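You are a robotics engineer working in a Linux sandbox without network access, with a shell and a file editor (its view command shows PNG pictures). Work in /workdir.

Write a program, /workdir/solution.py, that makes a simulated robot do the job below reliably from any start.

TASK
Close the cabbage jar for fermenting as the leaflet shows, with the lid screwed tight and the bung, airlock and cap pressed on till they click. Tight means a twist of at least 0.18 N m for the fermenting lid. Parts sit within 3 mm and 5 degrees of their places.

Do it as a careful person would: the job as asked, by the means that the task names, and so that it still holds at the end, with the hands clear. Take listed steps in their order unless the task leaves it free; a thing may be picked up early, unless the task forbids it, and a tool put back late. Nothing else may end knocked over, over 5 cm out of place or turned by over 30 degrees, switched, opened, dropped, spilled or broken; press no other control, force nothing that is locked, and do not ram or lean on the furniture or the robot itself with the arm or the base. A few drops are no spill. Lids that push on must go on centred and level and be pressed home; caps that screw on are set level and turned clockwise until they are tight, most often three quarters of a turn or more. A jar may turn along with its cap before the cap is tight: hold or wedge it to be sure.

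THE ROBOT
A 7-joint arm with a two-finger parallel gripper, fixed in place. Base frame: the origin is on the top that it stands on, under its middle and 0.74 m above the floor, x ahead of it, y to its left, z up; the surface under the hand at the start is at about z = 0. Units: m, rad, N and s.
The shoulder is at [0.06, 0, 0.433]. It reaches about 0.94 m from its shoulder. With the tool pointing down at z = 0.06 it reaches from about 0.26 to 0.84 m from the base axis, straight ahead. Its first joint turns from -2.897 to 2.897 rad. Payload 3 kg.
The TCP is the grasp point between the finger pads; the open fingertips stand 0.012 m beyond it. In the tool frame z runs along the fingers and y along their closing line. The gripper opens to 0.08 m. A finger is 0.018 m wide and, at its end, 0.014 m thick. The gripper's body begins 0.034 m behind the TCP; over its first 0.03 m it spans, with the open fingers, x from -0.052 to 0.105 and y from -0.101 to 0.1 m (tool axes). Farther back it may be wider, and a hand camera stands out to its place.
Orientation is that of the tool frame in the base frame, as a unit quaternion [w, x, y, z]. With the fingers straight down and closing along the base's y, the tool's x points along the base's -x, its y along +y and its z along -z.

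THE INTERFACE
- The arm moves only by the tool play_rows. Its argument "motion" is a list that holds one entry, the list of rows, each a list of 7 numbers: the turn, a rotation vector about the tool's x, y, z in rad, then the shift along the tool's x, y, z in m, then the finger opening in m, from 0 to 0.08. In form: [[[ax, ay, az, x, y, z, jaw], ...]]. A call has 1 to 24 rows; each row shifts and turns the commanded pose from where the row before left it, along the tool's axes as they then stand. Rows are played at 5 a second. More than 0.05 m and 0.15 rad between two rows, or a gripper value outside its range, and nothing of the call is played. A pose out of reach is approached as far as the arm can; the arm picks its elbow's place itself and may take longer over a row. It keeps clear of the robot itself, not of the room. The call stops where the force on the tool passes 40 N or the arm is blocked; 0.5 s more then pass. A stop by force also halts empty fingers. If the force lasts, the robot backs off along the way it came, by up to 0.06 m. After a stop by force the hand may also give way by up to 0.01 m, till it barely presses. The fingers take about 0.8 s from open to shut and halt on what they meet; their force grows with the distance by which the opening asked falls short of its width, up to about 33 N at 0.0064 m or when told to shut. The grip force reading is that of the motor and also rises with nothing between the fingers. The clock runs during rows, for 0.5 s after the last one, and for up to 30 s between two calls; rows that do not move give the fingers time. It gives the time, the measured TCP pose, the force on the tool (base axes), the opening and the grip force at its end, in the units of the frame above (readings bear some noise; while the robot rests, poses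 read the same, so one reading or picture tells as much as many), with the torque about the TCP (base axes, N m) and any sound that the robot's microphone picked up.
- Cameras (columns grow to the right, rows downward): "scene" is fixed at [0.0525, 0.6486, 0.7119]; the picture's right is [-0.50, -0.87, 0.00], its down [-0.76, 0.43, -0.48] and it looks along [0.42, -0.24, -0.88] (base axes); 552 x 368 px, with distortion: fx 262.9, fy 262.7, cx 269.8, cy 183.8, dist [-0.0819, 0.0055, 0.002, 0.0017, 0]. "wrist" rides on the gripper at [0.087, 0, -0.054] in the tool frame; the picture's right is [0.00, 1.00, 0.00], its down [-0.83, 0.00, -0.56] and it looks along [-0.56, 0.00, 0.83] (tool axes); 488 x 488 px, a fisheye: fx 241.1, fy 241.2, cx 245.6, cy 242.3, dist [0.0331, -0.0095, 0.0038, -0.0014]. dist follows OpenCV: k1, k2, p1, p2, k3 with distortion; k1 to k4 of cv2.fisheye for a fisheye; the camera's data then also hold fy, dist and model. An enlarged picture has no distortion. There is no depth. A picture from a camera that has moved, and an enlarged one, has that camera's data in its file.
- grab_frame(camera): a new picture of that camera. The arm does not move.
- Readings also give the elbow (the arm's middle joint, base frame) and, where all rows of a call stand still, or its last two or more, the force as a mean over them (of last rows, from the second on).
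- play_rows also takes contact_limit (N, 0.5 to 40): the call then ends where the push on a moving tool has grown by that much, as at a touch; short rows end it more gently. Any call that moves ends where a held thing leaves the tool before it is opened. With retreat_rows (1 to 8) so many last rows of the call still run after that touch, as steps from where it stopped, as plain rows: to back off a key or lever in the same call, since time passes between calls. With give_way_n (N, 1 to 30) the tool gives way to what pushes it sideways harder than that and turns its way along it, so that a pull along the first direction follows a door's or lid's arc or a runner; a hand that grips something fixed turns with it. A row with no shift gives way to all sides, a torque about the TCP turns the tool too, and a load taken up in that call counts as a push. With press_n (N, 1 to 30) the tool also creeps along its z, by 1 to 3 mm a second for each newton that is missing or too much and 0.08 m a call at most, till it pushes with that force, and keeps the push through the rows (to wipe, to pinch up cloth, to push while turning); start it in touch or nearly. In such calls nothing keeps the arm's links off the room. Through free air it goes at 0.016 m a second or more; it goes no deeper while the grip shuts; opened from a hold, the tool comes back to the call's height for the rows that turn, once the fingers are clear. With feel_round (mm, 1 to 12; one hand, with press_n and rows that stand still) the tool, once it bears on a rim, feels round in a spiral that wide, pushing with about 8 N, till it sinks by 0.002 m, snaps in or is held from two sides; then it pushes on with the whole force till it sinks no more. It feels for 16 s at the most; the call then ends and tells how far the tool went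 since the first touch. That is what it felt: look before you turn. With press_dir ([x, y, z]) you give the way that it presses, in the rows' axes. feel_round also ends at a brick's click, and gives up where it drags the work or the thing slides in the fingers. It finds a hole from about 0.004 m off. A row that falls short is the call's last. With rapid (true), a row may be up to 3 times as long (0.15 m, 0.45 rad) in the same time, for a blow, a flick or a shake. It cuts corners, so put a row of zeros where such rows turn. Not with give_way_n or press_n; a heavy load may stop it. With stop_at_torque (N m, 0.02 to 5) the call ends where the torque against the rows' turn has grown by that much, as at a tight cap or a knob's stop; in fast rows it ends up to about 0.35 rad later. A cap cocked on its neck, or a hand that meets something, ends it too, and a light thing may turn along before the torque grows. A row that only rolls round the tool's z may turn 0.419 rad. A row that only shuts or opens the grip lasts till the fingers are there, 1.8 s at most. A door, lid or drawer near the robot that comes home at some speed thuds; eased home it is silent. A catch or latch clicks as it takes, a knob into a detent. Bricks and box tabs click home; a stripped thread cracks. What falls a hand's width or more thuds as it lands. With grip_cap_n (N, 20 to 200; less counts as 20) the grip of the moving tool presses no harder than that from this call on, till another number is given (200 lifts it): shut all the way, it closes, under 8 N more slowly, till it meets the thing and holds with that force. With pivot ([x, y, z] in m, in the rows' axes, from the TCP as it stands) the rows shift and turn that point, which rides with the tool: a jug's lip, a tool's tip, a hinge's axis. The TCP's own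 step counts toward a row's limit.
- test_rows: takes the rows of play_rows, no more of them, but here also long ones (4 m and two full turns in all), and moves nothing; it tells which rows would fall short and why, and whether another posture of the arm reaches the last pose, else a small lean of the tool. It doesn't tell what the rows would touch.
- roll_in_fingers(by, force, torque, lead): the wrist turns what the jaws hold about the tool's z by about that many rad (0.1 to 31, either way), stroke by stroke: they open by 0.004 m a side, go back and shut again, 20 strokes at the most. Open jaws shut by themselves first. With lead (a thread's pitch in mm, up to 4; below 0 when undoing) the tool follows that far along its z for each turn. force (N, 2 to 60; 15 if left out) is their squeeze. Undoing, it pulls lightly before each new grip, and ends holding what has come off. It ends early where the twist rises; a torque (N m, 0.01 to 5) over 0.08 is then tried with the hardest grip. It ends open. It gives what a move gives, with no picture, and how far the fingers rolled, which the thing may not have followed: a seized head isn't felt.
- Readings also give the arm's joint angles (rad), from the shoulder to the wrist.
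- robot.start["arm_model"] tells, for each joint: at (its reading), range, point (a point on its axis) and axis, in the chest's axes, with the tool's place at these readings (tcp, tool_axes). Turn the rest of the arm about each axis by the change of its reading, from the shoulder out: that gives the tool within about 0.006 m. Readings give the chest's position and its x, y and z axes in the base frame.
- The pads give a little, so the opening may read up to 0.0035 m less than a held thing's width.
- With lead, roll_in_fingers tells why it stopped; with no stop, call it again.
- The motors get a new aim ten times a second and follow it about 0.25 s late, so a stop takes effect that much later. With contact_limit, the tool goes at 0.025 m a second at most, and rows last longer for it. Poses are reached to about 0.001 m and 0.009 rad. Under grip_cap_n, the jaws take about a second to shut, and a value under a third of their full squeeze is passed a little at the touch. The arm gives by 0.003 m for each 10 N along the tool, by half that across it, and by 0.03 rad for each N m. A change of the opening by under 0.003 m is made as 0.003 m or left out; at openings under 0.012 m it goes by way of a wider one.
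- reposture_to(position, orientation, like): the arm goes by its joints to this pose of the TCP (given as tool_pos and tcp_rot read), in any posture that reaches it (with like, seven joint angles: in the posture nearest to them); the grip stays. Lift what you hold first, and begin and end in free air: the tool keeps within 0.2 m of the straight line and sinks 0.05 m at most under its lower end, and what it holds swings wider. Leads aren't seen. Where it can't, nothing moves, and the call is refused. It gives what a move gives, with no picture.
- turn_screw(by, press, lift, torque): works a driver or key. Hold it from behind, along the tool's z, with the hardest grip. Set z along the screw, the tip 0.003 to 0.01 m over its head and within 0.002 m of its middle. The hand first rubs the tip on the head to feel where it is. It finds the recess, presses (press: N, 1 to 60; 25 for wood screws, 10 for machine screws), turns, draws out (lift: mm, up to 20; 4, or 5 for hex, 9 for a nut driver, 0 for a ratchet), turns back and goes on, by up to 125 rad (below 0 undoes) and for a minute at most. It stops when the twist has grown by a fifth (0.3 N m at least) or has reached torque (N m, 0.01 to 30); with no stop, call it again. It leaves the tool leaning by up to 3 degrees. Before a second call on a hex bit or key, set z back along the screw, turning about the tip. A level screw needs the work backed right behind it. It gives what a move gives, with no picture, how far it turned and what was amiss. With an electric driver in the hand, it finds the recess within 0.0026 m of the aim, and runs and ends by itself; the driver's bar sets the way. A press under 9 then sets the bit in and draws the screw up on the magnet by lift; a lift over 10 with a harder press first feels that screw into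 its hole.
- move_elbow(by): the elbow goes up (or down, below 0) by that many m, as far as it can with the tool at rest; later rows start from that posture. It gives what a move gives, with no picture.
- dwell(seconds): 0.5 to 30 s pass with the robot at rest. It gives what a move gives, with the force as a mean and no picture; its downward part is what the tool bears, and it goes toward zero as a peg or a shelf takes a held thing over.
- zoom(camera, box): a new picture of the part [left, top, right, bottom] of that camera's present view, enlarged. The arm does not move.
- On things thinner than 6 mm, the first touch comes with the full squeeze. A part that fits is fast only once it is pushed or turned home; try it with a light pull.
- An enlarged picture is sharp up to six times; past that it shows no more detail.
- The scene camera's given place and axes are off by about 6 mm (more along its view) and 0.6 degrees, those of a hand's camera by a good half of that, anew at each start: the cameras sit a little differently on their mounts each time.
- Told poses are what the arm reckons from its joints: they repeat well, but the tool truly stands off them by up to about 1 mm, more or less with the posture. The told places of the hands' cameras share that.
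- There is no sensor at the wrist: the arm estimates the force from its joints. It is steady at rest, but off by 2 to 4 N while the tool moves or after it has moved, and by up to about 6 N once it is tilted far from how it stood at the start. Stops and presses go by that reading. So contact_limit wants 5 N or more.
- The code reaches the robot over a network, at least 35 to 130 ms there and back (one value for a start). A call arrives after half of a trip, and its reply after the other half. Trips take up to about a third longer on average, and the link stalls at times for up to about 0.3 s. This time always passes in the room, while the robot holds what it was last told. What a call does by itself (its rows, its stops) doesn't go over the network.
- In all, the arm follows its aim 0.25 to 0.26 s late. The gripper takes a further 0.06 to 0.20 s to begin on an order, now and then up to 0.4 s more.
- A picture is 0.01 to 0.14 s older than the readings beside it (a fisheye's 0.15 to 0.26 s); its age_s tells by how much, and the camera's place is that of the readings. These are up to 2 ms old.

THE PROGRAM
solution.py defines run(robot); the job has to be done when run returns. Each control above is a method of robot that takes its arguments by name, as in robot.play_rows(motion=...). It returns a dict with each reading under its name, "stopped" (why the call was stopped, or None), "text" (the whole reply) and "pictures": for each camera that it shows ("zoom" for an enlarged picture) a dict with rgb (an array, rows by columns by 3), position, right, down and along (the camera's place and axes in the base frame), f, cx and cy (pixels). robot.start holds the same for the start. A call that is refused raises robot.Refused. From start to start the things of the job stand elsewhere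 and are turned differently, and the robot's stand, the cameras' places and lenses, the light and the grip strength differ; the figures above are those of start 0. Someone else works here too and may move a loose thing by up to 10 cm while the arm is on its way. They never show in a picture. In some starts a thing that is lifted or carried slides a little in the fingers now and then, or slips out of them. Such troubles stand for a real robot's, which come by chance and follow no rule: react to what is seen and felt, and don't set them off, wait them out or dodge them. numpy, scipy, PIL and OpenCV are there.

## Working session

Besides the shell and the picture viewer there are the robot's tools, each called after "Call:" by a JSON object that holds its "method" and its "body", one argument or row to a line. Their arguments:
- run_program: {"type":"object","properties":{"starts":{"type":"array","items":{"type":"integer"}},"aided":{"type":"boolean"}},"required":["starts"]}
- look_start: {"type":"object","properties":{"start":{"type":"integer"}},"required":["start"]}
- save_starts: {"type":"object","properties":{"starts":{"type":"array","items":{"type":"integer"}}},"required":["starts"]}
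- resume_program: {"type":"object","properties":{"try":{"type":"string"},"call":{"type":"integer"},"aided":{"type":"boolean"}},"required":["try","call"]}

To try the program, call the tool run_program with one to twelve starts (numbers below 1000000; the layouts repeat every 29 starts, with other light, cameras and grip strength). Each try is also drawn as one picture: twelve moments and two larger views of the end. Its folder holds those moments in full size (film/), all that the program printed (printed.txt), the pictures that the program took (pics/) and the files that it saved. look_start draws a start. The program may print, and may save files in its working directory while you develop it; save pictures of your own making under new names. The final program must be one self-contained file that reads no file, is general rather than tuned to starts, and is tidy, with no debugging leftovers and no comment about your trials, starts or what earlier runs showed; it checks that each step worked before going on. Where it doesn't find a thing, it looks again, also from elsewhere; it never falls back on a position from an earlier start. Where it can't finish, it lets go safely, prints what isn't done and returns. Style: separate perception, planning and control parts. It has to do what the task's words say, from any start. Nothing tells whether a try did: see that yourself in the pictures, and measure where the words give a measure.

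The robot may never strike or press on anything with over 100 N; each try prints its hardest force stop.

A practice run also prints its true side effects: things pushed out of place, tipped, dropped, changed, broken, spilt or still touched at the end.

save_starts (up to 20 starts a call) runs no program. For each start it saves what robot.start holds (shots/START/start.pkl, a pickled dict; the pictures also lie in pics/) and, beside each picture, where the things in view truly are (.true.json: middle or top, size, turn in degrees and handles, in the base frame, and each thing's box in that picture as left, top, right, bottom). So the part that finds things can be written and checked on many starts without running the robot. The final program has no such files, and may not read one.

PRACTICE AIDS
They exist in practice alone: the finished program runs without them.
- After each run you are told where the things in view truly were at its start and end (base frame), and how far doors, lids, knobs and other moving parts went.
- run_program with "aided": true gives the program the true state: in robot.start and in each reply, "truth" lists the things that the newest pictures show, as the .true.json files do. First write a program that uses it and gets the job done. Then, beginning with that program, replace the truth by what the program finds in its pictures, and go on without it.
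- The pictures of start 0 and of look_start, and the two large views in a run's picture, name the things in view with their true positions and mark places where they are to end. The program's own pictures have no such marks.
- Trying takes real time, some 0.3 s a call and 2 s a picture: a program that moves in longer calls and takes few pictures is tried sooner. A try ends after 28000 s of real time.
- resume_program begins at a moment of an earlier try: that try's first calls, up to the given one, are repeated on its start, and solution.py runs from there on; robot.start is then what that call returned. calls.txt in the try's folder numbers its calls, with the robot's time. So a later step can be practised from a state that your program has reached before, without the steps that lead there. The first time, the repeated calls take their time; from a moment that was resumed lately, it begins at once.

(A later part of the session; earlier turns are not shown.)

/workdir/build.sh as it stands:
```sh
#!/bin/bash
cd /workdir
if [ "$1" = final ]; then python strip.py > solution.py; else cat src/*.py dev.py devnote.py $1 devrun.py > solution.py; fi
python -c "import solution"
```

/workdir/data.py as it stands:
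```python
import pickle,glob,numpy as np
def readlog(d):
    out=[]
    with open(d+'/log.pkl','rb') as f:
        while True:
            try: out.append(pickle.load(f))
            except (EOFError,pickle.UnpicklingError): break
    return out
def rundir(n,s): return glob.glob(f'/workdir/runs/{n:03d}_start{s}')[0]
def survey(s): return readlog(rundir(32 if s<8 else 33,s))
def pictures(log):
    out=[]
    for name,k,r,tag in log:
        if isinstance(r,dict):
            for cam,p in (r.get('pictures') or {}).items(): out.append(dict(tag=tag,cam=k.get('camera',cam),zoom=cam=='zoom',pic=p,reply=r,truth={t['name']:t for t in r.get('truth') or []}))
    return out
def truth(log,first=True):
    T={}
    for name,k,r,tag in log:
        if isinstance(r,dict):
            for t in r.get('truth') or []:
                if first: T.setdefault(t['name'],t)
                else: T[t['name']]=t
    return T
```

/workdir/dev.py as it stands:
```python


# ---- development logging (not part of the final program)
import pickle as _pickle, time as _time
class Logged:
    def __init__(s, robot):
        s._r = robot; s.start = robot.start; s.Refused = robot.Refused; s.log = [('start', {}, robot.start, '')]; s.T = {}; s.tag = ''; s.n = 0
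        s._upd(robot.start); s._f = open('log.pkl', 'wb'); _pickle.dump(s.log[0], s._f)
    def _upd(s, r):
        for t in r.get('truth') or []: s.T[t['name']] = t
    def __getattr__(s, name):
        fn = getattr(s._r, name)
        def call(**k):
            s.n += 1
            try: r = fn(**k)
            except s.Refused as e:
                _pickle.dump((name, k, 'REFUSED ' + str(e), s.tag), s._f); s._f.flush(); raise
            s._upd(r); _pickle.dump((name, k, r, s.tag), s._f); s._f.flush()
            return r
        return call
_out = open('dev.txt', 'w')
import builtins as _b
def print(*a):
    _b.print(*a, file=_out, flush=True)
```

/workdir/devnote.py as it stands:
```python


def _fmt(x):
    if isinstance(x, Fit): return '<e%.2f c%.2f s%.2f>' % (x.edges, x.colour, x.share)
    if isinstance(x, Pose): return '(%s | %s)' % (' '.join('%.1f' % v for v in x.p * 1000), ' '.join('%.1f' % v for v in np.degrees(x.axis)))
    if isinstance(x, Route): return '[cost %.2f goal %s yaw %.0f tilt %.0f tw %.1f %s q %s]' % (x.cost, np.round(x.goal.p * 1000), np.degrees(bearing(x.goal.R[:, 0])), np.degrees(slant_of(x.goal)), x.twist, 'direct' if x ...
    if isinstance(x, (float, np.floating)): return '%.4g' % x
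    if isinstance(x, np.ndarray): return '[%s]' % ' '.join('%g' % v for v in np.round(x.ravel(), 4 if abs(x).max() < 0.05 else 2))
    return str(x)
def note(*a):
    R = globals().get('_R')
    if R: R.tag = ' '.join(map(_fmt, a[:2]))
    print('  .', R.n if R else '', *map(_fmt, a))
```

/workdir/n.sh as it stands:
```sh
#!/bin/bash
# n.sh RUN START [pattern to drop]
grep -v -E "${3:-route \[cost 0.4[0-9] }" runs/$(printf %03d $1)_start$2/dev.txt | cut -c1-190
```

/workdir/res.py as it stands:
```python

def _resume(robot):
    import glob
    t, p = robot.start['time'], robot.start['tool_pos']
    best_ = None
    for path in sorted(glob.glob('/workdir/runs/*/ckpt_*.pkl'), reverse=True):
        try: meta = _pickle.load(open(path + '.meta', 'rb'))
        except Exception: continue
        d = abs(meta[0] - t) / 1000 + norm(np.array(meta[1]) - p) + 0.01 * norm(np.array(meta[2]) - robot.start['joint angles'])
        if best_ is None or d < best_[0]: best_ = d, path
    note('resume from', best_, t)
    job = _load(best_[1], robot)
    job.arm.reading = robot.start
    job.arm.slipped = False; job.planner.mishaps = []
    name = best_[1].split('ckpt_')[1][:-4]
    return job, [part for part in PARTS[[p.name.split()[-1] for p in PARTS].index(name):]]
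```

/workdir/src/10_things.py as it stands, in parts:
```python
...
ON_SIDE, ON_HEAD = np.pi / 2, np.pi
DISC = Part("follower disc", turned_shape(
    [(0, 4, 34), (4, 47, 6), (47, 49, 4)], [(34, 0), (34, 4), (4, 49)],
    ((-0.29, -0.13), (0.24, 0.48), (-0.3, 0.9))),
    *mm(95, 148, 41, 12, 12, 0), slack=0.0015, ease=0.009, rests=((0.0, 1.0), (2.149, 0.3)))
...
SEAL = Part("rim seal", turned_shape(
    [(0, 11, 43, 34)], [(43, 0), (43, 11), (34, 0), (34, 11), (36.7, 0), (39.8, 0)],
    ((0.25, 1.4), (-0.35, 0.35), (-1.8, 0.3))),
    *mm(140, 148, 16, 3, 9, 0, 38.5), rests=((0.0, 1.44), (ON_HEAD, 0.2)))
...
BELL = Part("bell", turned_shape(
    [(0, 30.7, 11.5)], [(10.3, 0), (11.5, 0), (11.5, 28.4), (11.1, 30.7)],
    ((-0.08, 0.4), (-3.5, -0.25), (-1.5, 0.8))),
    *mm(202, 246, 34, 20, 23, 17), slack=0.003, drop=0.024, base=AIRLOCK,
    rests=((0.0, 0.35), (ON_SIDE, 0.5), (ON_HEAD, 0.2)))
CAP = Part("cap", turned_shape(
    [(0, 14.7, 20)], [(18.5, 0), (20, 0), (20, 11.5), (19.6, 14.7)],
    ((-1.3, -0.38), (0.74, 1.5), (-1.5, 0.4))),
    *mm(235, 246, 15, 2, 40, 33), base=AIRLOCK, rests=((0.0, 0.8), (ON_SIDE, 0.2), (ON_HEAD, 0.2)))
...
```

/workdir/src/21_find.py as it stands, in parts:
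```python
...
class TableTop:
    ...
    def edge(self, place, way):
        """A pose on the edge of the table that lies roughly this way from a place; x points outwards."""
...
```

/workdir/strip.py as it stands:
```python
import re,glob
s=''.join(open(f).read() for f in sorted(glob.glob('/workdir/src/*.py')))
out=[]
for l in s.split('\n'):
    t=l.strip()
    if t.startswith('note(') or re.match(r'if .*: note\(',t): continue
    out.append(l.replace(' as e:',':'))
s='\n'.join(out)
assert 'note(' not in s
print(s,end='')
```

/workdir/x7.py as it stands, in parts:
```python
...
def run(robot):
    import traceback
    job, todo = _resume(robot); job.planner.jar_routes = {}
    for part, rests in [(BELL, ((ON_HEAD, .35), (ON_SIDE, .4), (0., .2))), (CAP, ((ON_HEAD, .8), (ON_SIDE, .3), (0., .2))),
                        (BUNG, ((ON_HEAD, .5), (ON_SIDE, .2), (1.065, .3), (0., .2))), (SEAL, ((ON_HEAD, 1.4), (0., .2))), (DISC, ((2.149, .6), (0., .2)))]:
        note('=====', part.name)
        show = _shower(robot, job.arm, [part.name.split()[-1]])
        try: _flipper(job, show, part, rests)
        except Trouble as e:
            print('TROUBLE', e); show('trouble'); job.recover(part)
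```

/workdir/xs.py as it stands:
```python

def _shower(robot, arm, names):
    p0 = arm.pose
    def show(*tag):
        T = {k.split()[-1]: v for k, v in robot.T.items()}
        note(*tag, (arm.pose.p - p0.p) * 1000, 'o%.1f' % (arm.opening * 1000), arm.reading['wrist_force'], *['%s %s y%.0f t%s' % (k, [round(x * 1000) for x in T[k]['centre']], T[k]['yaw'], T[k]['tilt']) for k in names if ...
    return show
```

```bash
cd /workdir && cat t29.py; cat t8.py; cat tr.py; cat dv.py; cat lg.py
```

```text
from t8 import *
s=int(sys.argv[1]); rng=np.random.default_rng(s)
w,k=world(s); P=Planner(k,w)
for p in PARTS:
    p0=w.loose[p]
    for lean,_ in p.rests[1:]:
        pose=p.resting(p.middle(p0),lean,rng.uniform(-3,3)*(not is_round(lean))); line='%-6s %.2f r%.2f:'%(p.name[-6:],lean,norm(flat(pose.p)-k.foot)); t0=time.time()
        for n in range(5):
            w.loose[p]=pose; r=next(P.to_part(p,pose),None)
            if r is None: line+=' NO PICK'; break
            hold=pose.inverse()@r.goal; line+=' pick c%.1f t%.2f h%.0f o%.0f'%(r.cost,slant_of(r.goal),r.goal.p[2]*1000,r.opening*1000)
            if r.direct: line+=' DIRECT'; break
            rel=best_release(p,hold); r2=next(P.to_table(p,hold,r.opening),None)
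            if not r2: line+=' NOWHERE %s'%rel; break
            q=r2.goal@hold.inverse(); pose=settled(p,q); line+=' -> t%.2f lean %.2f drop %.0f risk %.2f |'%(rel.tilt,q.lean,1000*(q.p[2]-p.foot_height(q.lean)),rel.risk)
        print(line,'%.0fs'%(time.time()-t0))
    del w.loose[p]; w.fitted[p]=w.seat(p)
from dv import *
from lib import _fmt
import pickle,os
def world(s):
    f=f'tmp/world{s}.pkl'
    log=survey(s); T=truth(log); w=World()
    if not os.path.exists(f):
        V=views(log); wide=[v for v in V if v.cam=='wrist' and not v.zoom]
        for v in wide: w.table.add(v)
        j=T['cabbage jar']; w.holder=Pose(flat(j['centre']),turn(Z*np.radians(j['yaw'])))
        a=locate(wide,AIRLOCK,w.screens())
        pickle.dump((w.table.wood,bearing(a.axis)),open(f,'wb'))
    w.table.wood,ya=pickle.load(open(f,'rb'))
    tp=lambda n:Pose(flat(T[n]['centre']),turn(Z*np.radians(T[n]['yaw'])))
    w.holder,w.leaflet,w.block=tp('cabbage jar'),tp('leaflet'),tp('drying block'); w.neck=Pose(w.holder.p)
    for p in PARTS: w.loose[p]=p.resting(np.array(T[NAME[p]]['centre']),p.rests[0][0],ya*(p is AIRLOCK))
    return w,Kinematics(log[0][2])
if __name__=='__main__':
  for s in map(int,sys.argv[1:]):
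    w,k=world(s); P=Planner(k,w); print('==',s,'jar r %.3f'%norm(w.holder.p-k.foot),[(lambda r:r and round(1000*norm(flat(r.goal.p-w.holder.p))))(next(P.over_jar(i),None)) for i in (1,0,-1)])
    for p in PARTS:
        t0=time.time(); pose=w.loose[p]; r=next(P.to_part(p,pose),None); t1=time.time()-t0
        line='%-7s r%.2f '%(p.name[-7:],norm(flat(pose.p)-k.foot))
        if r is None: print(line,'NO PICK',round(t1,1))
        else:
            hold=pose.inverse()@r.goal; line+='c%.1f t%.0f sk%.0f '%(r.cost,np.degrees(slant_of(r.goal)),np.degrees(np.arcsin(hold.R[2,1])))
            if not r.direct:
                r2=next(P.to_table(p,hold,r.opening),None); line+='REGRIP '+(str(np.round(r2.goal.p,2)) if r2 else 'NOWHERE')
                if r2:
                    pose=settled(p,r2.goal@hold.inverse()); r=next(P.to_part(p,pose)); hold=pose.inverse()@r.goal
            j=next(P.to_jar(p,hold),None)
            line+=' jar '+('c%.1f t%.0f tw%.1f'%(j.cost,np.degrees(slant_of(j.goal)),j.twist) if j else 'NONE')
            if j and P.transit(r.posture,j.posture,np.r_[hand_points(0.04),load_points(p,hold)]) is None: line+=' NO TRANSIT'
            if not r.direct or r.cost>2.5 or 'NO' in line or 'REG' in line or p is AIRLOCK: print(line,'%.1fs %.1fs'%(t1,time.time()-t0))
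        del w.loose[p]; w.fitted[p]=w.seat(p)
# tr.py RUN START... : when do disc / weight / jar move (truth)
import sys,numpy as np
from data import *
for s in sys.argv[2:]:
    log=readlog(rundir(int(sys.argv[1]),s)); last=None; T={}; print('start',s)
    for i,(n,k,r,tag) in enumerate(log):
        if isinstance(r,dict) and r.get('truth'):
            for t in r['truth']: T[t['name']]=t
            if 'cabbage jar' not in T: continue
            j=np.array(T['cabbage jar']['centre'])
            row=[(np.round(j[:2]*1000,1).tolist(),T['cabbage jar'].get('yaw'))]
            for nm in ('follower disc','stoneware weight'):
                if nm in T:
                    d=(np.array(T[nm]['centre'])-j)*1000
                    if np.hypot(*d[:2])<10 and d[2]<45: row.append(np.round(d,1).tolist())
            if row!=last: print('  ',i,tag[:22],*row)
            last=row
import importlib,subprocess,sys,glob,numpy as np,cv2,time
from data import *
from tools import montage
import os,tempfile; _d=tempfile.mkdtemp(dir='/workdir/tmp',prefix='lib'); import atexit,shutil; atexit.register(shutil.rmtree,_d)
open(_d+'/lib.py','w').write(''.join(open(f).read() for f in sorted(glob.glob('/workdir/src/*.py')))+open('/workdir/devnote.py').read())
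sys.path.insert(0,_d)
import lib as S
from lib import *
NAME={DISC:'follower disc',WEIGHT:'stoneware weight',SEAL:'rim seal',LID:'fermenting lid',BUNG:'rubber bung',AIRLOCK:'airlock',BELL:'airlock bell',CAP:'airlock cap'}
def toolpose(r): return Pose(r['tool_pos'],Rotation.from_quat(np.roll(r['tcp_rot'],-1)).as_matrix())
def views(log):
    cams={'wrist':Camera(),'scene':Camera()}; out=[]; last=None
    for n,(name,k,r,tag) in enumerate(log):
        if not isinstance(r,dict): continue
        if 'tool_pos' in r: last=r
        for cam,p in (r.get('pictures') or {}).items():
            c=k.get('camera','wrist' if cam=='zoom' else cam); t=toolpose(last)
            hand=[s.moved(t) for s in (HAND_BODY[:2] if c=='wrist' else HAND_BODY)+fingers(last['opening'])]
            v=View(p,cams[c],hand); v.tag=tag; v.n=n; v.cam=c; v.zoom=cam=='zoom'; v.reading=t; v.opening=last['opening']; v.truth={t['name']:t for t in r.get('truth') or []}
            if not v.zoom: v.learn_wood()
            out.append(v)
    return out
def overlay(v,items,scale=1,crop=None,text=''):
    im=v.rgb.copy(); o=np.zeros(2)
    if crop is not None:
        c=v.project(crop[0]); h=crop[1]/v.pixel_size(crop[0]); scale=crop[2]/(2*h); o=c-h
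        im=cv2.warpAffine(im,np.array([[scale,0,-o[0]*scale],[0,scale,-o[1]*scale]]),(crop[2],crop[2]),flags=cv2.INTER_CUBIC)
    elif scale!=1: im=cv2.warpAffine(im,np.array([[scale,0,0],[0,scale,0.]]),tuple((v.size*scale).astype(int).tolist()),flags=cv2.INTER_CUBIC)
    for it in items:
        ol=Outline(v,*it)
        for p,b in zip(ol.pixels,ol.border): cv2.circle(im,tuple(np.round((p-o)*scale).astype(int).tolist()),1,(255,0,255) if b else (0,255,255),-1)
    if text: cv2.putText(im,text,(3,14),0,0.45,(255,255,255),3); cv2.putText(im,text,(3,14),0,0.45,(0,0,0),1)
    return im
def calibrated(run,s):
    log=readlog(rundir(run,s)); V=views(log); import re as _re
    txt=open(rundir(run,s)+'/dev.txt').read(); m=_re.search(r'holder \((\S+) (\S+) (\S+) .*\[(.*)\]',txt)
    V[1].camera.error=np.array(m.group(4).split(),float)
    return log,V,mm(*map(float,m.groups()[:3]))
import sys,numpy as np
from data import *
log=readlog(rundir(int(sys.argv[1]),sys.argv[2]))
for spec in sys.argv[3:]:
    lo,hi=map(int,(spec+'-'+spec).split('-')[:2])
    for i in range(lo,min(hi+1,len(log))):
        n,k,r,t=log[i]; kk={a:(np.round(b,3).tolist() if isinstance(b,list) else b) for a,b in k.items() if a not in('motion','orientation','press_dir')}
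        if 'motion' in k: m=np.array(k['motion'][0]); kk['rows']=len(m); kk['sum']=np.round(m[:,:6].sum(0),4).tolist(); kk['jaw']=round(m[-1,6],4)
        if not isinstance(r,dict): print(i,n,kk,r); continue
        print(i,n,kk,'->',*[r.get(a) for a in('tool_pos','opening','wrist_force','torque','heard','stopped') if r.get(a) is not None], np.round(r['joint angles'],2) if 'joint angles' in r and '-q' in sys.argv[0:1]+[__import__('os').environ.get('Q','')] else '', r['text'][:200] if n=='test_rows' else '')
```

```bash
cd /workdir && python tr2.py 55 4 100-174 bung | cut -c1-150 | tail -12; cat tr2.py; cat ev.py; cat runs/055_start4/printed.txt | tail; ls runs/055_start4
```

```text
158 dwel  z400.7 yaw81 o36.9 bung [256, 259, 181] y-5 t74 
160 repo  z400.2 yaw-98 o36.9 bung [256, 259, 181] y-5 t74 
161 dwel  z400.2 yaw-98 o36.9 bung [256, 259, 181] y-5 t74 
163 repo  z400.0 yaw-156 o36.9 bung [256, 259, 181] y-5 t74 
164 dwel  z400.1 yaw-155 o36.9 bung [256, 259, 181] y-5 t74 
166 repo  z446.5 yaw-19 o36.9 bung [256, 259, 181] y-5 t74 
167 repo  z400.1 yaw122 o36.9 bung [256, 259, 181] y-5 t74 
168 dwel  z400.0 yaw122 o36.9 bung [256, 259, 181] y-5 t74 
170 repo  z400.2 yaw-87 o36.9 bung [256, 259, 181] y-5 t74 
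171 dwel  z400.3 yaw-87 o36.9 bung [256, 259, 181] y-5 t74 
173 play  z400.3 yaw-87 o36.9 bung [256, 259, 181] y-5 t74 
174 play  z400.3 yaw-87 o36.9 bung [256, 259, 181] y-5 t74 
# tr2.py RUN START lo-hi names... : truth per call
import sys,numpy as np
from data import *
log=readlog(rundir(int(sys.argv[1]),sys.argv[2])); lo,hi=map(int,sys.argv[3].split('-'))
for i,(n,k,r,tag) in enumerate(log):
    if lo<=i<=hi and isinstance(r,dict) and r.get('truth') and 'tool_pos' in r:
        T={t['name'].split()[-1]:t for t in r['truth']}
        from scipy.spatial.transform import Rotation
        R=Rotation.from_quat(np.roll(r['tcp_rot'],-1)).as_matrix()
        print(i,n[:4],k.get('press_n',''),'z%.1f yaw%.0f o%.1f'%(r['tool_pos'][2]*1000,np.degrees(np.arctan2(R[1,0],R[0,0])),r['opening']*1000),*['%s %s y%.0f t%s'%(nm,[int(round(x*1000)) for x in T[nm]['centre']],T[nm]['yaw'],T[nm]['tilt']) for nm in sys.argv[4:] if nm in T],r.get('heard') or '')
# ev.py RUN... : third-party moves and slips in aided runs
import sys,glob,numpy as np
from data import *
for run in sys.argv[1:]:
  for d in sorted(glob.glob('runs/%03d_start*'%int(run))):
    try: log=readlog(d)
    except Exception as e: continue
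    last={}; prev=None
    for i,(n,k,r,tag) in enumerate(log):
        if not(isinstance(r,dict) and r.get('truth') and 'tool_pos' in r): continue
        for t in r['truth']:
            nm=t['name']; c=np.array(t['centre'])
            if nm in last:
                c0,t0,h0=last[nm]
                held0=np.linalg.norm(c0-h0)<0.06; held=np.linalg.norm(c-r['tool_pos'])<0.06
                if not held0 and not held and np.linalg.norm(c-c0)>0.01: print(d[5:],i,'MOVED',nm,np.round(c0*1000),np.round(c*1000),'tilt',t0,t.get('tilt'),'hand',np.round(np.array(r['tool_pos'])*1000),tag[:25])
                if 'left the tool' in (r.get('stopped') or '') and held0: print(d[5:],i,'SLIP ',nm,np.round(c0*1000),np.round(c*1000),'tilt',t0,t.get('tilt'),'hand',np.round(np.array(r['tool_pos'])*1000),n)
            last[nm]=(c,t.get('tilt'),np.array(r['tool_pos']))
bung: the bung does not show between the fingers
bung: the bung is nowhere to be seen
bung: the hand finds no clear way
bung: the hand finds no clear way
bung: the hand finds no clear way
Stopped: the bung could not be put on. Not done: bung, airlock, bell, cap.
calls.txt
ckpt_bung.pkl
ckpt_bung.pkl.meta
ckpt_lid.pkl
ckpt_lid.pkl.meta
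dev.txt
film
film.png
log.pkl
pics
printed.txt
solution.py
```

```bash
cd /workdir && python - <<'E'
s=open('res.py').read()
s=s.replace("job.arm.slipped = False; job.planner.mishaps = []","""job.arm.slipped = False; job.planner.mishaps = []; job.planner.jar_routes = {}
    w = job.world
    if not hasattr(w, 'wall'):
        place, across = w.leaflet.p, w.leaflet.R[:, 1]
        w.wall = w.table.edge(place, across * np.sign(across @ (place - w.holder.p)))""")
open('res.py','w').write(s)
s=open('x7.py').read()
s=s.replace("[(BELL, ((ON_HEAD, .35), (ON_SIDE, .4), (0., .2))), (CAP, ((ON_HEAD, .8), (ON_SIDE, .3), (0., .2))),","[(BELL, ((ON_HEAD, .35), (ON_SIDE, .4), (0., .2))),")
s=s.replace("(SEAL, ((ON_HEAD, 1.4), (0., .2))), (DISC, ((2.149, .6), (0., .2)))]","(SEAL, ((ON_HEAD, 1.6), (0., .2)))]")
open('x7.py','w').write(s)
E
cat x7.py | tail -12; time python t29.py 5; ./build.sh "res.py xs.py x7.py"
```

```text
        job.put_down(); show('put down, expect', job.world.loose[part].lean)
        if job.world.loose[part].lean < 0.1: break
def run(robot):
    import traceback
    job, todo = _resume(robot); job.planner.jar_routes = {}
    for part, rests in [(BELL, ((ON_HEAD, .35), (ON_SIDE, .4), (0., .2))),
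                        (BUNG, ((ON_HEAD, .5), (ON_SIDE, .2), (1.065, .3), (0., .2))), (SEAL, ((ON_HEAD, 1.6), (0., .2)))]:
        note('=====', part.name)
        show = _shower(robot, job.arm, [part.name.split()[-1]])
        try: _flipper(job, show, part, rests)
        except Trouble as e:
            print('TROUBLE', e); show('trouble'); job.recover(part)
r disc 2.15 r0.55: pick c4.0 t-0.18 h17 o27 -> t1.32 lean 0.65 drop 1 risk 0.43 | pick c0.7 t0.00 h41 o28 DIRECT 2s
weight 1.57 r0.59: pick c4.9 t0.00 h32 o68 -> t1.28 lean 0.39 drop 3 risk 0.67 | pick c0.7 t0.00 h42 o44 DIRECT 2s
weight 2.30 r0.57: pick c6.3 t0.00 h33 o80 -> t0.80 lean 1.58 drop 0 risk 0.00 | pick c3.2 t-0.43 h32 o79 -> t1.10 lean 0.04 drop 1 risk 0.01 | pick c0.7 t0.00 h42 o44 DIRECT 6s
weight 3.14 r0.57: pick c6.2 t-0.35 h18 o79 -> t1.18 lean 1.61 drop 2 risk 0.07 | pick c3.2 t-0.43 h32 o79 -> t1.10 lean 0.04 drop 1 risk 0.01 | pick c0.7 t0.00 h42 o44 DIRECT 6s
m seal 3.14 r0.59: pick c5.4 t-0.00 h16 o25 NOWHERE Release(rank=1, risk=np.float64(4.148277434512402e-06), tilt=np.float64(6.661338147750939e-16), height=np.float64(0.01553503179028112)) 3s
bung   1.06 r0.31: pick c7.8 t0.60 h18 o44 -> t0.60 lean 1.06 drop -0 risk 0.00 | pick c1.7 t1.00 h23 o40 DIRECT 9s
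bung   1.57 r0.31: pick c8.9 t0.60 h18 o43 -> t0.96 lean 1.26 drop 4 risk 0.73 | pick c1.7 t1.00 h23 o40 DIRECT 6s
bung   3.14 r0.31: pick c10.0 t0.90 h18 o40 -> t-0.46 lean 1.78 drop 3 risk 0.54 | pick c4.1 t1.00 h23 o40 -> t-0.46 lean 0.11 drop 3 risk 0.18 | pick c0.8 t0.00 h25 o41 DIRECT 18s
bell   1.57 r0.31: pick c6.4 t1.00 h23 o38 -> t1.00 lean 1.57 drop 0 risk 0.00 | pick c3.4 t-0.35 h18 o38 -> t1.20 lean 0.02 drop 1 risk 0.01 | pick c0.7 t0.00 h34 o39 DIRECT 8s
bell   3.14 r0.31: pick c6.5 t1.00 h23 o38 -> t-0.44 lean 1.70 drop 3 risk 0.14 | pick c3.8 t1.00 h23 o38 -> t-0.50 lean 0.07 drop 1 risk 0.05 | pick c0.7 t0.00 h34 o39 DIRECT 10s
cap    1.57 r0.28: pick c5.6 t0.00 h20 o55 -> t1.04 lean 0.53 drop 2 risk 0.47 | pick c0.7 t0.00 h15 o56 DIRECT 3s
cap    3.14 r0.28: pick c9.1 t1.00 h23 o55 -> t-0.50 lean 1.64 drop 2 risk 0.15 | pick c3.9 t0.90 h20 o55 -> t-0.46 lean 0.21 drop -0 risk 0.07 | pick c0.7 t0.00 h15 o56 DIRECT 11s
real	1m24.652s
user	1m24.560s
sys	0m0.089s
```

```bash
cd /workdir && sed -i 's/, (SEAL, ((ON_HEAD, 1.6), (0., .2)))\]/]/' x7.py && ./build.sh "res.py xs.py x7.py" && python ev.py 46 47 48 49 50 51 52 53 54 55 56 2>/dev/null | grep SLIP | cut -c1-150
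```

```text
046_start1 358 SLIP  airlock [327. 474. 343.] [492. 654.  26.] tilt 90 68 hand [358. 466. 353.] reposture_to
046_start2 221 SLIP  rubber bung [404. -94.  11.] [403. -95.  11.] tilt 0 0 hand [404. -94.  28.] play_rows
046_start2 221 SLIP  airlock [ 449. -117.   17.] [ 449. -117.   17.] tilt 90 90 hand [404. -94.  28.] play_rows
046_start3 108 SLIP  rim seal [747. 469.   6.] [738. 468.   6.] tilt 0 0 hand [706. 473.  70.] play_rows
046_start4 181 SLIP  rim seal [255. 253. 146.] [254. 253. 146.] tilt 1 1 hand [254. 252. 225.] play_rows
046_start4 181 SLIP  fermenting lid [255. 254. 162.] [254. 255. 162.] tilt 0 1 hand [254. 252. 225.] play_rows
046_start5 38 SLIP  follower disc [ 344. -445.   25.] [ 341. -446.   25.] tilt 0 0 hand [ 344. -446.   96.] play_rows
046_start5 159 SLIP  fermenting lid [ 435. -733.   21.] [ 433. -702.   21.] tilt 0 0 hand [ 429. -721.   95.] play_rows
046_start5 272 SLIP  rubber bung [ 378. -398.   66.] [ 377. -398.   11.] tilt 0 0 hand [ 379. -400.  176.] play_rows
046_start5 341 SLIP  airlock [  29. -218.   17.] [  38. -228.   17.] tilt 90 90 hand [  54. -236.   63.] play_rows
056_start6 314 SLIP  airlock [546. 246.  56.] [700. 294.  29.] tilt 90 85 hand [563. 253. 344.] play_rows
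056_start9 206 SLIP  rubber bung [339. 125.  11.] [339. 125.  11.] tilt 0 0 hand [339. 125.  27.] play_rows
056_start9 264 SLIP  airlock [436. 345. 347.] [512. 396.  29.] tilt 87 94 hand [446. 352. 229.] play_rows
056_start9 292 SLIP  airlock [537. 412.  72.] [599. 454.  39.] tilt 90 35 hand [548. 421. 342.] play_rows
056_start9 446 SLIP  airlock bell [434. 343.  71.] [564. 523.  11.] tilt 0 89 hand [435. 344. 303.] play_rows
```

Call:
{"method": "resume_program", "body": {
  "try": "056_start8",
  "call": 26,
  "aided": true
}}

```text
start 8: the program ran to its end; ended at 554 s after 265 calls; force stops 0; side effects: none; picture: runs/058_start8/film.png
truly, at the start (base frame, m): follower disc middle [0.634, 0.487, 0.025], turned 135.0 degrees; stoneware weight middle [0.416, 0.346, 0.02], turned -142.0 degrees; rim seal middle [0.764, 0.454, 0.006], turned -159.0 degrees; airlock bell middle [0.563, 0.114, 0.016], turned -24.0 degrees; fermenting lid middle [0.671, 0.316, 0.021], turned -26.0 degrees; rubber bung middle [0.417, 0.066, 0.011], turned -96.0 degrees; airlock middle [0.329, 0.078, 0.017], turned -47.0 degrees; airlock cap middle [0.207, 0.182, 0.008], turned -115.0 degrees; cabbage jar middle [0.506, 0.216, 0.079], turned -135.0 degrees; drying block middle [0.262, -0.007, 0.011], turned -135.0 degrees; leaflet middle [0.805, 0.05, 0.133], turned -141.0 degrees
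truly, at the end (base frame, m): follower disc middle [0.634, 0.487, 0.025], turned 135.0 degrees; stoneware weight middle [0.416, 0.346, 0.02], turned -142.0 degrees; rim seal middle [0.764, 0.454, 0.006], turned -159.0 degrees; airlock bell middle [0.506, -0.105, 0.016], turned -138.0 degrees; fermenting lid middle [0.671, 0.316, 0.021], turned -26.0 degrees; rubber bung middle [0.279, 0.443, 0.011], turned -38.0 degrees; airlock middle [0.329, 0.078, 0.017], turned -47.0 degrees; airlock cap middle [0.207, 0.182, 0.008], turned -115.0 degrees; cabbage jar middle [0.506, 0.216, 0.079], turned -135.0 degrees
```

```bash
cd /workdir && ls runs | tail -3 && ./n.sh 58 8 "route |correction" | cut -c1-170
```

```text
056_start9
057_start8
058_start8
  . 0 resume from (np.float64(0.0004741657386773914), '/workdir/runs/056_start8/ckpt_disc.pkl') 39.5
  . 0 ===== bell
  . 8 close look bell <e0.04 c0.00 s1.00>
  . 20 close look bell <e0.89 c0.72 s1.00> 3.1<e0.69 c0.53 s1.00> 1.6<e0.50 c0.58 s1.00> 1.6<e0.53 c0.58 s1.00> 0.0<e0.87 c0.72 s1.00>
  . 24 gripped bell 0.0221 29.7 [-0.0002 -0.001 -0.0004]
  . 26 taken [149.21 -60.99 1.73] o22.1 [1.5, 2.0, 0.8] bell [652, 153, 325] y-24 t0 
  . 35 put down, expect 1.571 [-23.66 -271.76 5.96] o39.1 [0.6, 2.3, 1.8] bell [510, -107, 11] y-147 t89 
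  . 44 close look bell <e0.87 c0.80 s1.00> 1.6<e0.78 c0.97 s1.00> 1.6<e0.87 c0.80 s1.00> 1.6<e0.87 c0.80 s1.00>
  . 54 close look bell <e0.74 c0.95 s1.00> 1.6<e1.00 c0.95 s1.00> 1.6<e0.99 c0.95 s1.00> 1.6<e0.74 c0.95 s1.00>
  . 64 close look bell <e0.87 c0.80 s1.00> 1.6<e0.77 c0.94 s1.00> 1.6<e0.86 c0.80 s1.00> 1.6<e0.87 c0.80 s1.00>
  . 68 gripped bell 0.0223 29.5 [-0.0001 0.0004 0.0004]
  . 70 taken [25.25 -349.68 2.08] o22.3 [-0.1, 1.7, 0.3] bell [522, -127, 338] y-147 t89 
  . 78 put down, expect 3.142 [-17.37 -353.05 14.25] o38.2 [-2.5, 0.4, 0.1] bell [506, -105, 16] y-101 t180 
  . 86 close look bell <e0.90 c0.86 s1.00> 0.0<e0.85 c0.94 s1.00> 1.6<e0.53 c0.51 s1.00> 1.6<e0.44 c0.59 s1.00> 3.1<e0.90 c0.86 s1.00>
  . 90 gripped bell 0.0221 27.2 [0.0002 0.0001 0.0005]
  . 92 taken False [-2.18 -343.24 10.12] o22.1 [-1.1, 0.7, 0.1] bell [499, -131, 342] y-101 t180 
  . 101 put down, expect 1.571 [-18.82 -280.3 2.32] o37.9 [0.2, -0.3, -0.3] bell [503, -94, 11] y32 t89 
  . 110 close look bell <e0.93 c0.98 s1.00> 1.6<e0.93 c0.98 s1.00> 1.6<e0.72 c0.82 s1.00> 1.6<e0.72 c0.82 s1.00>
  . 119 close look bell <e0.88 c0.97 s1.00> 1.6<e0.87 c0.97 s1.00> 1.6<e0.78 c0.83 s1.00> 1.6<e0.78 c0.83 s1.00>
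  . 123 gripped bell 0.0221 29.1 [0.0005 -0.0004 -0.0002]
  . 125 taken False [20.02 -343.26 2.22] o22.1 [-1.8, 2.2, 1.0] bell [513, -113, 339] y32 t89 
  . 133 put down, expect 0 [-16.48 -357.25 20.82] o38.1 [-0.9, 0.3, 1.4] bell [506, -105, 16] y-138 t0 
  . 133 ===== bung
  . 141 close look bung <e0.85 c0.95 s1.00> 1.6<e0.34 c0.74 s1.00> 1.1<e0.43 c0.67 s1.00> 0.0<e0.85 c0.95 s1.00>
  . 145 gripped bung 0.0221 4.2 [0.0004 0.0003 0.0002]
  . 147 taken [-55.67 185.52 -9.98] o22.1 [-0.7, 0.7, -0.3] bung [431, 42, 336] y-95 t0 
  . 155 put down, expect 1.571 [-181.65 541.51 -18.34] o41.2 [1.6, 2.5, -0.5] bung [279, 440, 12] y30 t90 
  . 164 close look bung <e0.70 c0.90 s1.00> 3.1<e0.36 c0.76 s1.00> 1.6<e0.70 c0.90 s1.00> 1.6<e0.70 c0.89 s1.00> 1.1<e0.34 c0.72 s1.00>
  . 168 gripped bung 0.0218 2.9 [-0.0002 -0.0001 0.0001]
  . 170 taken [-204.25 580.9 -21.8] o21.8 [1.2, 0.3, 1.3] bung [279, 441, 338] y30 t90 
  . 178 put down, expect 1.571 [-209.17 588.02 -18.9] o39.9 [0.6, 1.2, 0.7] bung [281, 442, 12] y-120 t90 
  . 186 close look bung <e0.84 c0.91 s1.00> 1.6<e0.84 c0.91 s1.00> 1.6<e0.84 c0.91 s1.00> 1.1<e0.47 c0.83 s1.00> 1.1<e0.47 c0.83 s1.00>
  . 190 gripped bung 0.0206 3.9 [0.0004 -0.0003 0.0001]
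  . 192 taken [-161.11 560.03 -19.41] o20.6 [0.8, 1.9, 0.0] bung [317, 421, 338] y-120 t90 
  . 200 put down, expect 3.142 [-184.35 585.03 -11.86] o39.8 [0.2, 2.8, 0.1] bung [281, 443, 11] y22 t180 
  . 208 close look bung <e0.93 c0.47 s1.00> 3.1<e0.93 c0.47 s1.00>
  . 212 gripped bung 0.0206 4.7 [-0.0005 -0.0007 0.0004]
  . 214 taken False [-182.43 585.62 -19.57] o20.6 [2.6, 1.4, 0.3] bung [304, 443, 337] y23 t180 
  . 223 put down, expect 1.571 [-240.17 571.37 -17.64] o39.6 [-1.2, 0.4, 0.5] bung [277, 430, 11] y-119 t58 
  . 232 close look bung <e0.44 c0.68 s1.00> 1.1<e0.76 c0.98 s1.00> 1.1<e0.75 c0.94 s1.00> 1.1<e0.59 c0.86 s1.00> 1.6<e0.45 c0.70 s1.00> 1.6<e0.34 c0.72 s1.00> 1.6<e0.34 c
  . 241 close look bung <e0.95 c0.75 s1.00> 0.0<e0.32 c0.73 s1.00> 1.1<e0.95 c0.75 s1.00> 1.1<e0.95 c0.75 s1.00>
  . 250 close look bung <e0.93 c0.77 s1.00> 1.1<e0.93 c0.77 s1.00> 1.1<e0.93 c0.77 s1.00>
  . 254 gripped bung 0.0224 3 [-0.0003 -0.0005 -0.0002]
  . 256 taken True [-153.56 597.62 -14.36] o22.4 [2.5, 1.4, 0.5] bung [321, 450, 338] y-119 t58 
  . 265 put down, expect 0 [-203.73 580.3 -6.39] o40.2 [0.4, -0.5, -0.5] bung [279, 443, 11] y-38 t0 
  . 265 cpu 109.2
```

```bash
cd /workdir && rm -rf tmp/src_058 && cp -r src tmp/src_058 && ./build.sh
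```

```text
(no output)
```

Call:
{"method": "run_program", "body": {
  "starts": [9,10,11,12,13,14],
  "aided": true
}}

```text
start 9: the program ran to its end; ended at 1989 s after 945 calls; force stops 0; side effects: none; picture: runs/059_start9/film.png
truly, at the start (base frame, m): follower disc middle [0.537, 0.37, 0.025], turned 4.0 degrees; stoneware weight middle [0.556, 0.212, 0.02], turned 117.0 degrees; rim seal middle [0.726, 0.454, 0.006], turned -74.0 degrees; airlock bell middle [0.229, 0.016, 0.016], turned 22.0 degrees; fermenting lid middle [0.39, 0.235, 0.021], turned -76.0 degrees; rubber bung middle [0.339, 0.125, 0.011], turned -20.0 degrees; airlock middle [0.277, -0.277, 0.017], turned -50.0 degrees; airlock cap middle [0.391, -0.118, 0.008], turned -115.0 degrees
truly, at the end (base frame, m): 
airlock: it slipped out of the fingers
airlock: the airlock is never where it was last seen
airlock: the airlock is never where it was last seen
airlock: the airlock is never where it was last seen
airlock: the airlock is never where it was last seen
Stopped: the airlock could not be put on. Not done: airlock, bell, cap.

start 10: the program ran to its end; ended at 313 s after 250 calls; force stops 0; side effects: none; picture: runs/059_start10/film.png
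truly, at the start (base frame, m): follower disc middle [0.085, 0.274, 0.025], turned -23.0 degrees; stoneware weight middle [0.053, 0.55, 0.02], turned -54.0 degrees; rim seal middle [0.228, 0.403, 0.006], turned -101.0 degrees; airlock bell middle [0.351, -0.003, 0.016], turned -9.0 degrees; fermenting lid middle [0.388, 0.474, 0.021], turned -147.0 degrees; rubber bung middle [0.297, -0.067, 0.011], turned 152.0 degrees; airlock middle [0.139, -0.254, 0.017], turned -41.0 degrees; airlock cap middle [0.278, 0.01, 0.008], turned -118.0 degrees
truly, at the end (base frame, m): follower disc middle [0.029, 0.386, 0.025], turned -30.0 degrees; stoneware weight middle [0.053, 0.55, 0.02], turned -54.0 degrees; rim seal middle [0.228, 0.403, 0.006], turned -101.0 degrees; airlock bell middle [0.351, -0.003, 0.016], turned -9.0 degrees; fermenting lid middle [0.388, 0.474, 0.021], turned -147.0 degrees; rubber bung middle [0.297, -0.067, 0.011], turned 152.0 degrees; airlock middle [0.139, -0.254, 0.017], turned -41.0 degrees; airlock cap middle [0.278, 0.01, 0.008], turned -118.0 degrees
follower disc: the hand finds no clear way
follower disc: the hand finds no clear way
follower disc: the hand finds no clear way
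follower disc: the hand finds no clear way
follower disc: the hand finds no clear way
Stopped: the follower disc could not be put on. Not done: follower disc, weight, rim seal, lid, bung, airlock,

start 11: the program ran to its end; ended at 488 s after 281 calls; force stops 0; side effects: none; picture: runs/059_start11/film.png
truly, at the start (base frame, m): follower disc middle [0.892, 0.091, 0.025], turned 0.0 degrees; stoneware weight middle [0.655, -0.123, 0.02], turned -126.0 degrees; rim seal middle [0.617, 0.163, 0.006], turned 73.0 degrees; airlock bell middle [0.381, -0.05, 0.016], turned 82.0 degrees; fermenting lid middle [0.811, -0.059, 0.021], turned -142.0 degrees; rubber bung middle [0.472, 0.031, 0.011], turned -48.0 degrees; airlock middle [0.391, -0.195, 0.017], turned 26.0 degrees; airlock cap middle [0.316, -0.153, 0.008], turned 75.0 degrees; cabbage jar middle [0.51, -0.105, 0.079], turned -180.0 degrees
truly, at the end (base frame, m): follower disc middle [0.51, -0.105, 0.119], turned 40.0 degrees; stoneware weight middle [0.51, -0.106, 0.119], turned 92.0 degrees; airlock bell middle [0.381, -0.05, 0.016], turned 82.0 degrees; fermenting lid middle [0.51, -0.105, 0.151], turned 52.0 degrees; rubber bung middle [0.51, -0.104, 0.179], turned 87.0 degrees; airlock middle [0.391, -0.195, 0.017], turned 26.0 degrees; airlock cap middle [0.316, -0.153, 0.008], turned 75.0 degrees; cabbage jar middle [0.51, -0.105, 0.079], turned 175.0 degrees; leaflet middle [0.533, -0.386, 0.133], turned 167.0 degrees
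bung: the bung does not show on the jar
bung: the hand finds no clear way
bung: the hand finds no clear way
bung: the hand finds no clear way
bung: the hand finds no clear way
Stopped: the bung could not be put on. Not done: bung, airlock, bell, cap.

start 12: the program ran to its end; ended at 652 s after 394 calls; force stops 0; side effects: none; picture: runs/059_start12/film.png
truly, at the start (base frame, m): follower disc middle [0.436, 0.427, 0.025], turned 2.0 degrees; stoneware weight middle [0.676, 0.572, 0.02], turned -5.0 degrees; rim seal middle [0.694, 0.406, 0.006], turned -48.0 degrees; airlock bell middle [0.233, -0.124, 0.016], turned 81.0 degrees; fermenting lid middle [0.568, 0.301, 0.021], turned -117.0 degrees; rubber bung middle [0.307, 0.314, 0.011], turned 123.0 degrees; airlock middle [0.398, -0.05, 0.017], turned 146.0 degrees; airlock cap middle [0.275, 0.187, 0.008], turned 8.0 degrees; leaflet middle [0.664, 0.108, 0.133], turned -134.0 degrees; cabbage jar middle [0.435, 0.216, 0.079], turned -135.0 degrees
truly, at the end (base frame, m): follower disc middle [0.435, 0.215, 0.119], turned -19.0 degrees; stoneware weight middle [0.435, 0.216, 0.119], turned 80.0 degrees; airlock bell middle [0.435, 0.215, 0.217], turned -55.0 degrees; fermenting lid middle [0.435, 0.216, 0.151], turned 81.0 degrees; rubber bung middle [0.435, 0.216, 0.173], turned -105.0 degrees; airlock middle [0.435, 0.216, 0.206], turned -94.0 degrees; airlock cap middle [0.436, 0.216, 0.243], turned 24.0 degrees; cabbage jar middle [0.435, 0.216, 0.079], turned -140.0 degrees; leaflet middle [0.664, 0.108, 0.133], turned -134.0 degrees
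The jar is closed.

start 13: the program ran to its end; ended at 671 s after 419 calls; force stops 0; side effects: none; picture: runs/059_start13/film.png
truly, at the start (base frame, m): follower disc middle [0.487, -0.353, 0.025], turned -88.0 degrees; stoneware weight middle [0.778, -0.138, 0.02], turned -135.0 degrees; rim seal middle [0.526, -0.121, 0.006], turned 115.0 degrees; airlock bell middle [0.191, -0.236, 0.016], turned 126.0 degrees; fermenting lid middle [0.65, -0.352, 0.021], turned 87.0 degrees; rubber bung middle [0.126, -0.364, 0.011], turned -21.0 degrees; airlock middle [0.181, -0.357, 0.017], turned -150.0 degrees; airlock cap middle [-0.069, -0.36, 0.008], turned 46.0 degrees
truly, at the end (base frame, m): follower disc middle [0.361, -0.256, 0.119], turned 101.0 degrees; stoneware weight middle [0.362, -0.256, 0.119], turned -80.0 degrees; airlock bell middle [0.361, -0.255, 0.217], turned -97.0 degrees; fermenting lid middle [0.36, -0.255, 0.151], turned 0.0 degrees; rubber bung middle [0.36, -0.255, 0.173], turned -94.0 degrees; airlock middle [0.36, -0.255, 0.206], turned -71.0 degrees; airlock cap middle [0.361, -0.255, 0.243], turned 106.0 degrees; cabbage jar middle [0.36, -0.255, 0.079], turned 175.0 degrees; leaflet middle [0.346, -0.537, 0.133], turned 175.0 degrees
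bung: it slipped out of the fingers
airlock: it slipped out of the fingers
The jar is closed.

start 14: the program ran to its end; ended at 735 s after 440 calls; force stops 0; side effects: none; picture: runs/059_start14/film.png
truly, at the start (base frame, m): follower disc middle [0.551, 0.291, 0.025], turned 1.0 degrees; stoneware weight middle [0.474, 0.394, 0.02], turned -110.0 degrees; rim seal middle [0.623, 0.544, 0.006], turned 17.0 degrees; airlock bell middle [0.415, 0.047, 0.016], turned 68.0 degrees; fermenting lid middle [0.686, 0.198, 0.021], turned 36.0 degrees; rubber bung middle [0.405, 0.194, 0.011], turned 90.0 degrees; airlock middle [0.262, 0.031, 0.017], turned 57.0 degrees; airlock cap middle [0.375, -0.122, 0.008], turned -101.0 degrees; cabbage jar middle [0.506, 0.145, 0.079], turned -135.0 degrees
truly, at the end (base frame, m): follower disc middle [0.507, 0.146, 0.119], turned -61.0 degrees; stoneware weight middle [0.506, 0.146, 0.119], turned -145.0 degrees; airlock bell middle [0.507, 0.145, 0.218], turned 173.0 degrees; fermenting lid middle [0.506, 0.145, 0.151], turned 73.0 degrees; rubber bung middle [0.506, 0.145, 0.173], turned -111.0 degrees; airlock middle [0.507, 0.145, 0.207], turned 24.0 degrees; airlock cap middle [0.507, 0.145, 0.243], turned -85.0 degrees; cabbage jar middle [0.506, 0.145, 0.079], turned -137.0 degrees; leaflet middle [0.738, -0.023, 0.133], turned -142.0 degrees
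weight: the weight does not sit right
The jar is closed.
```

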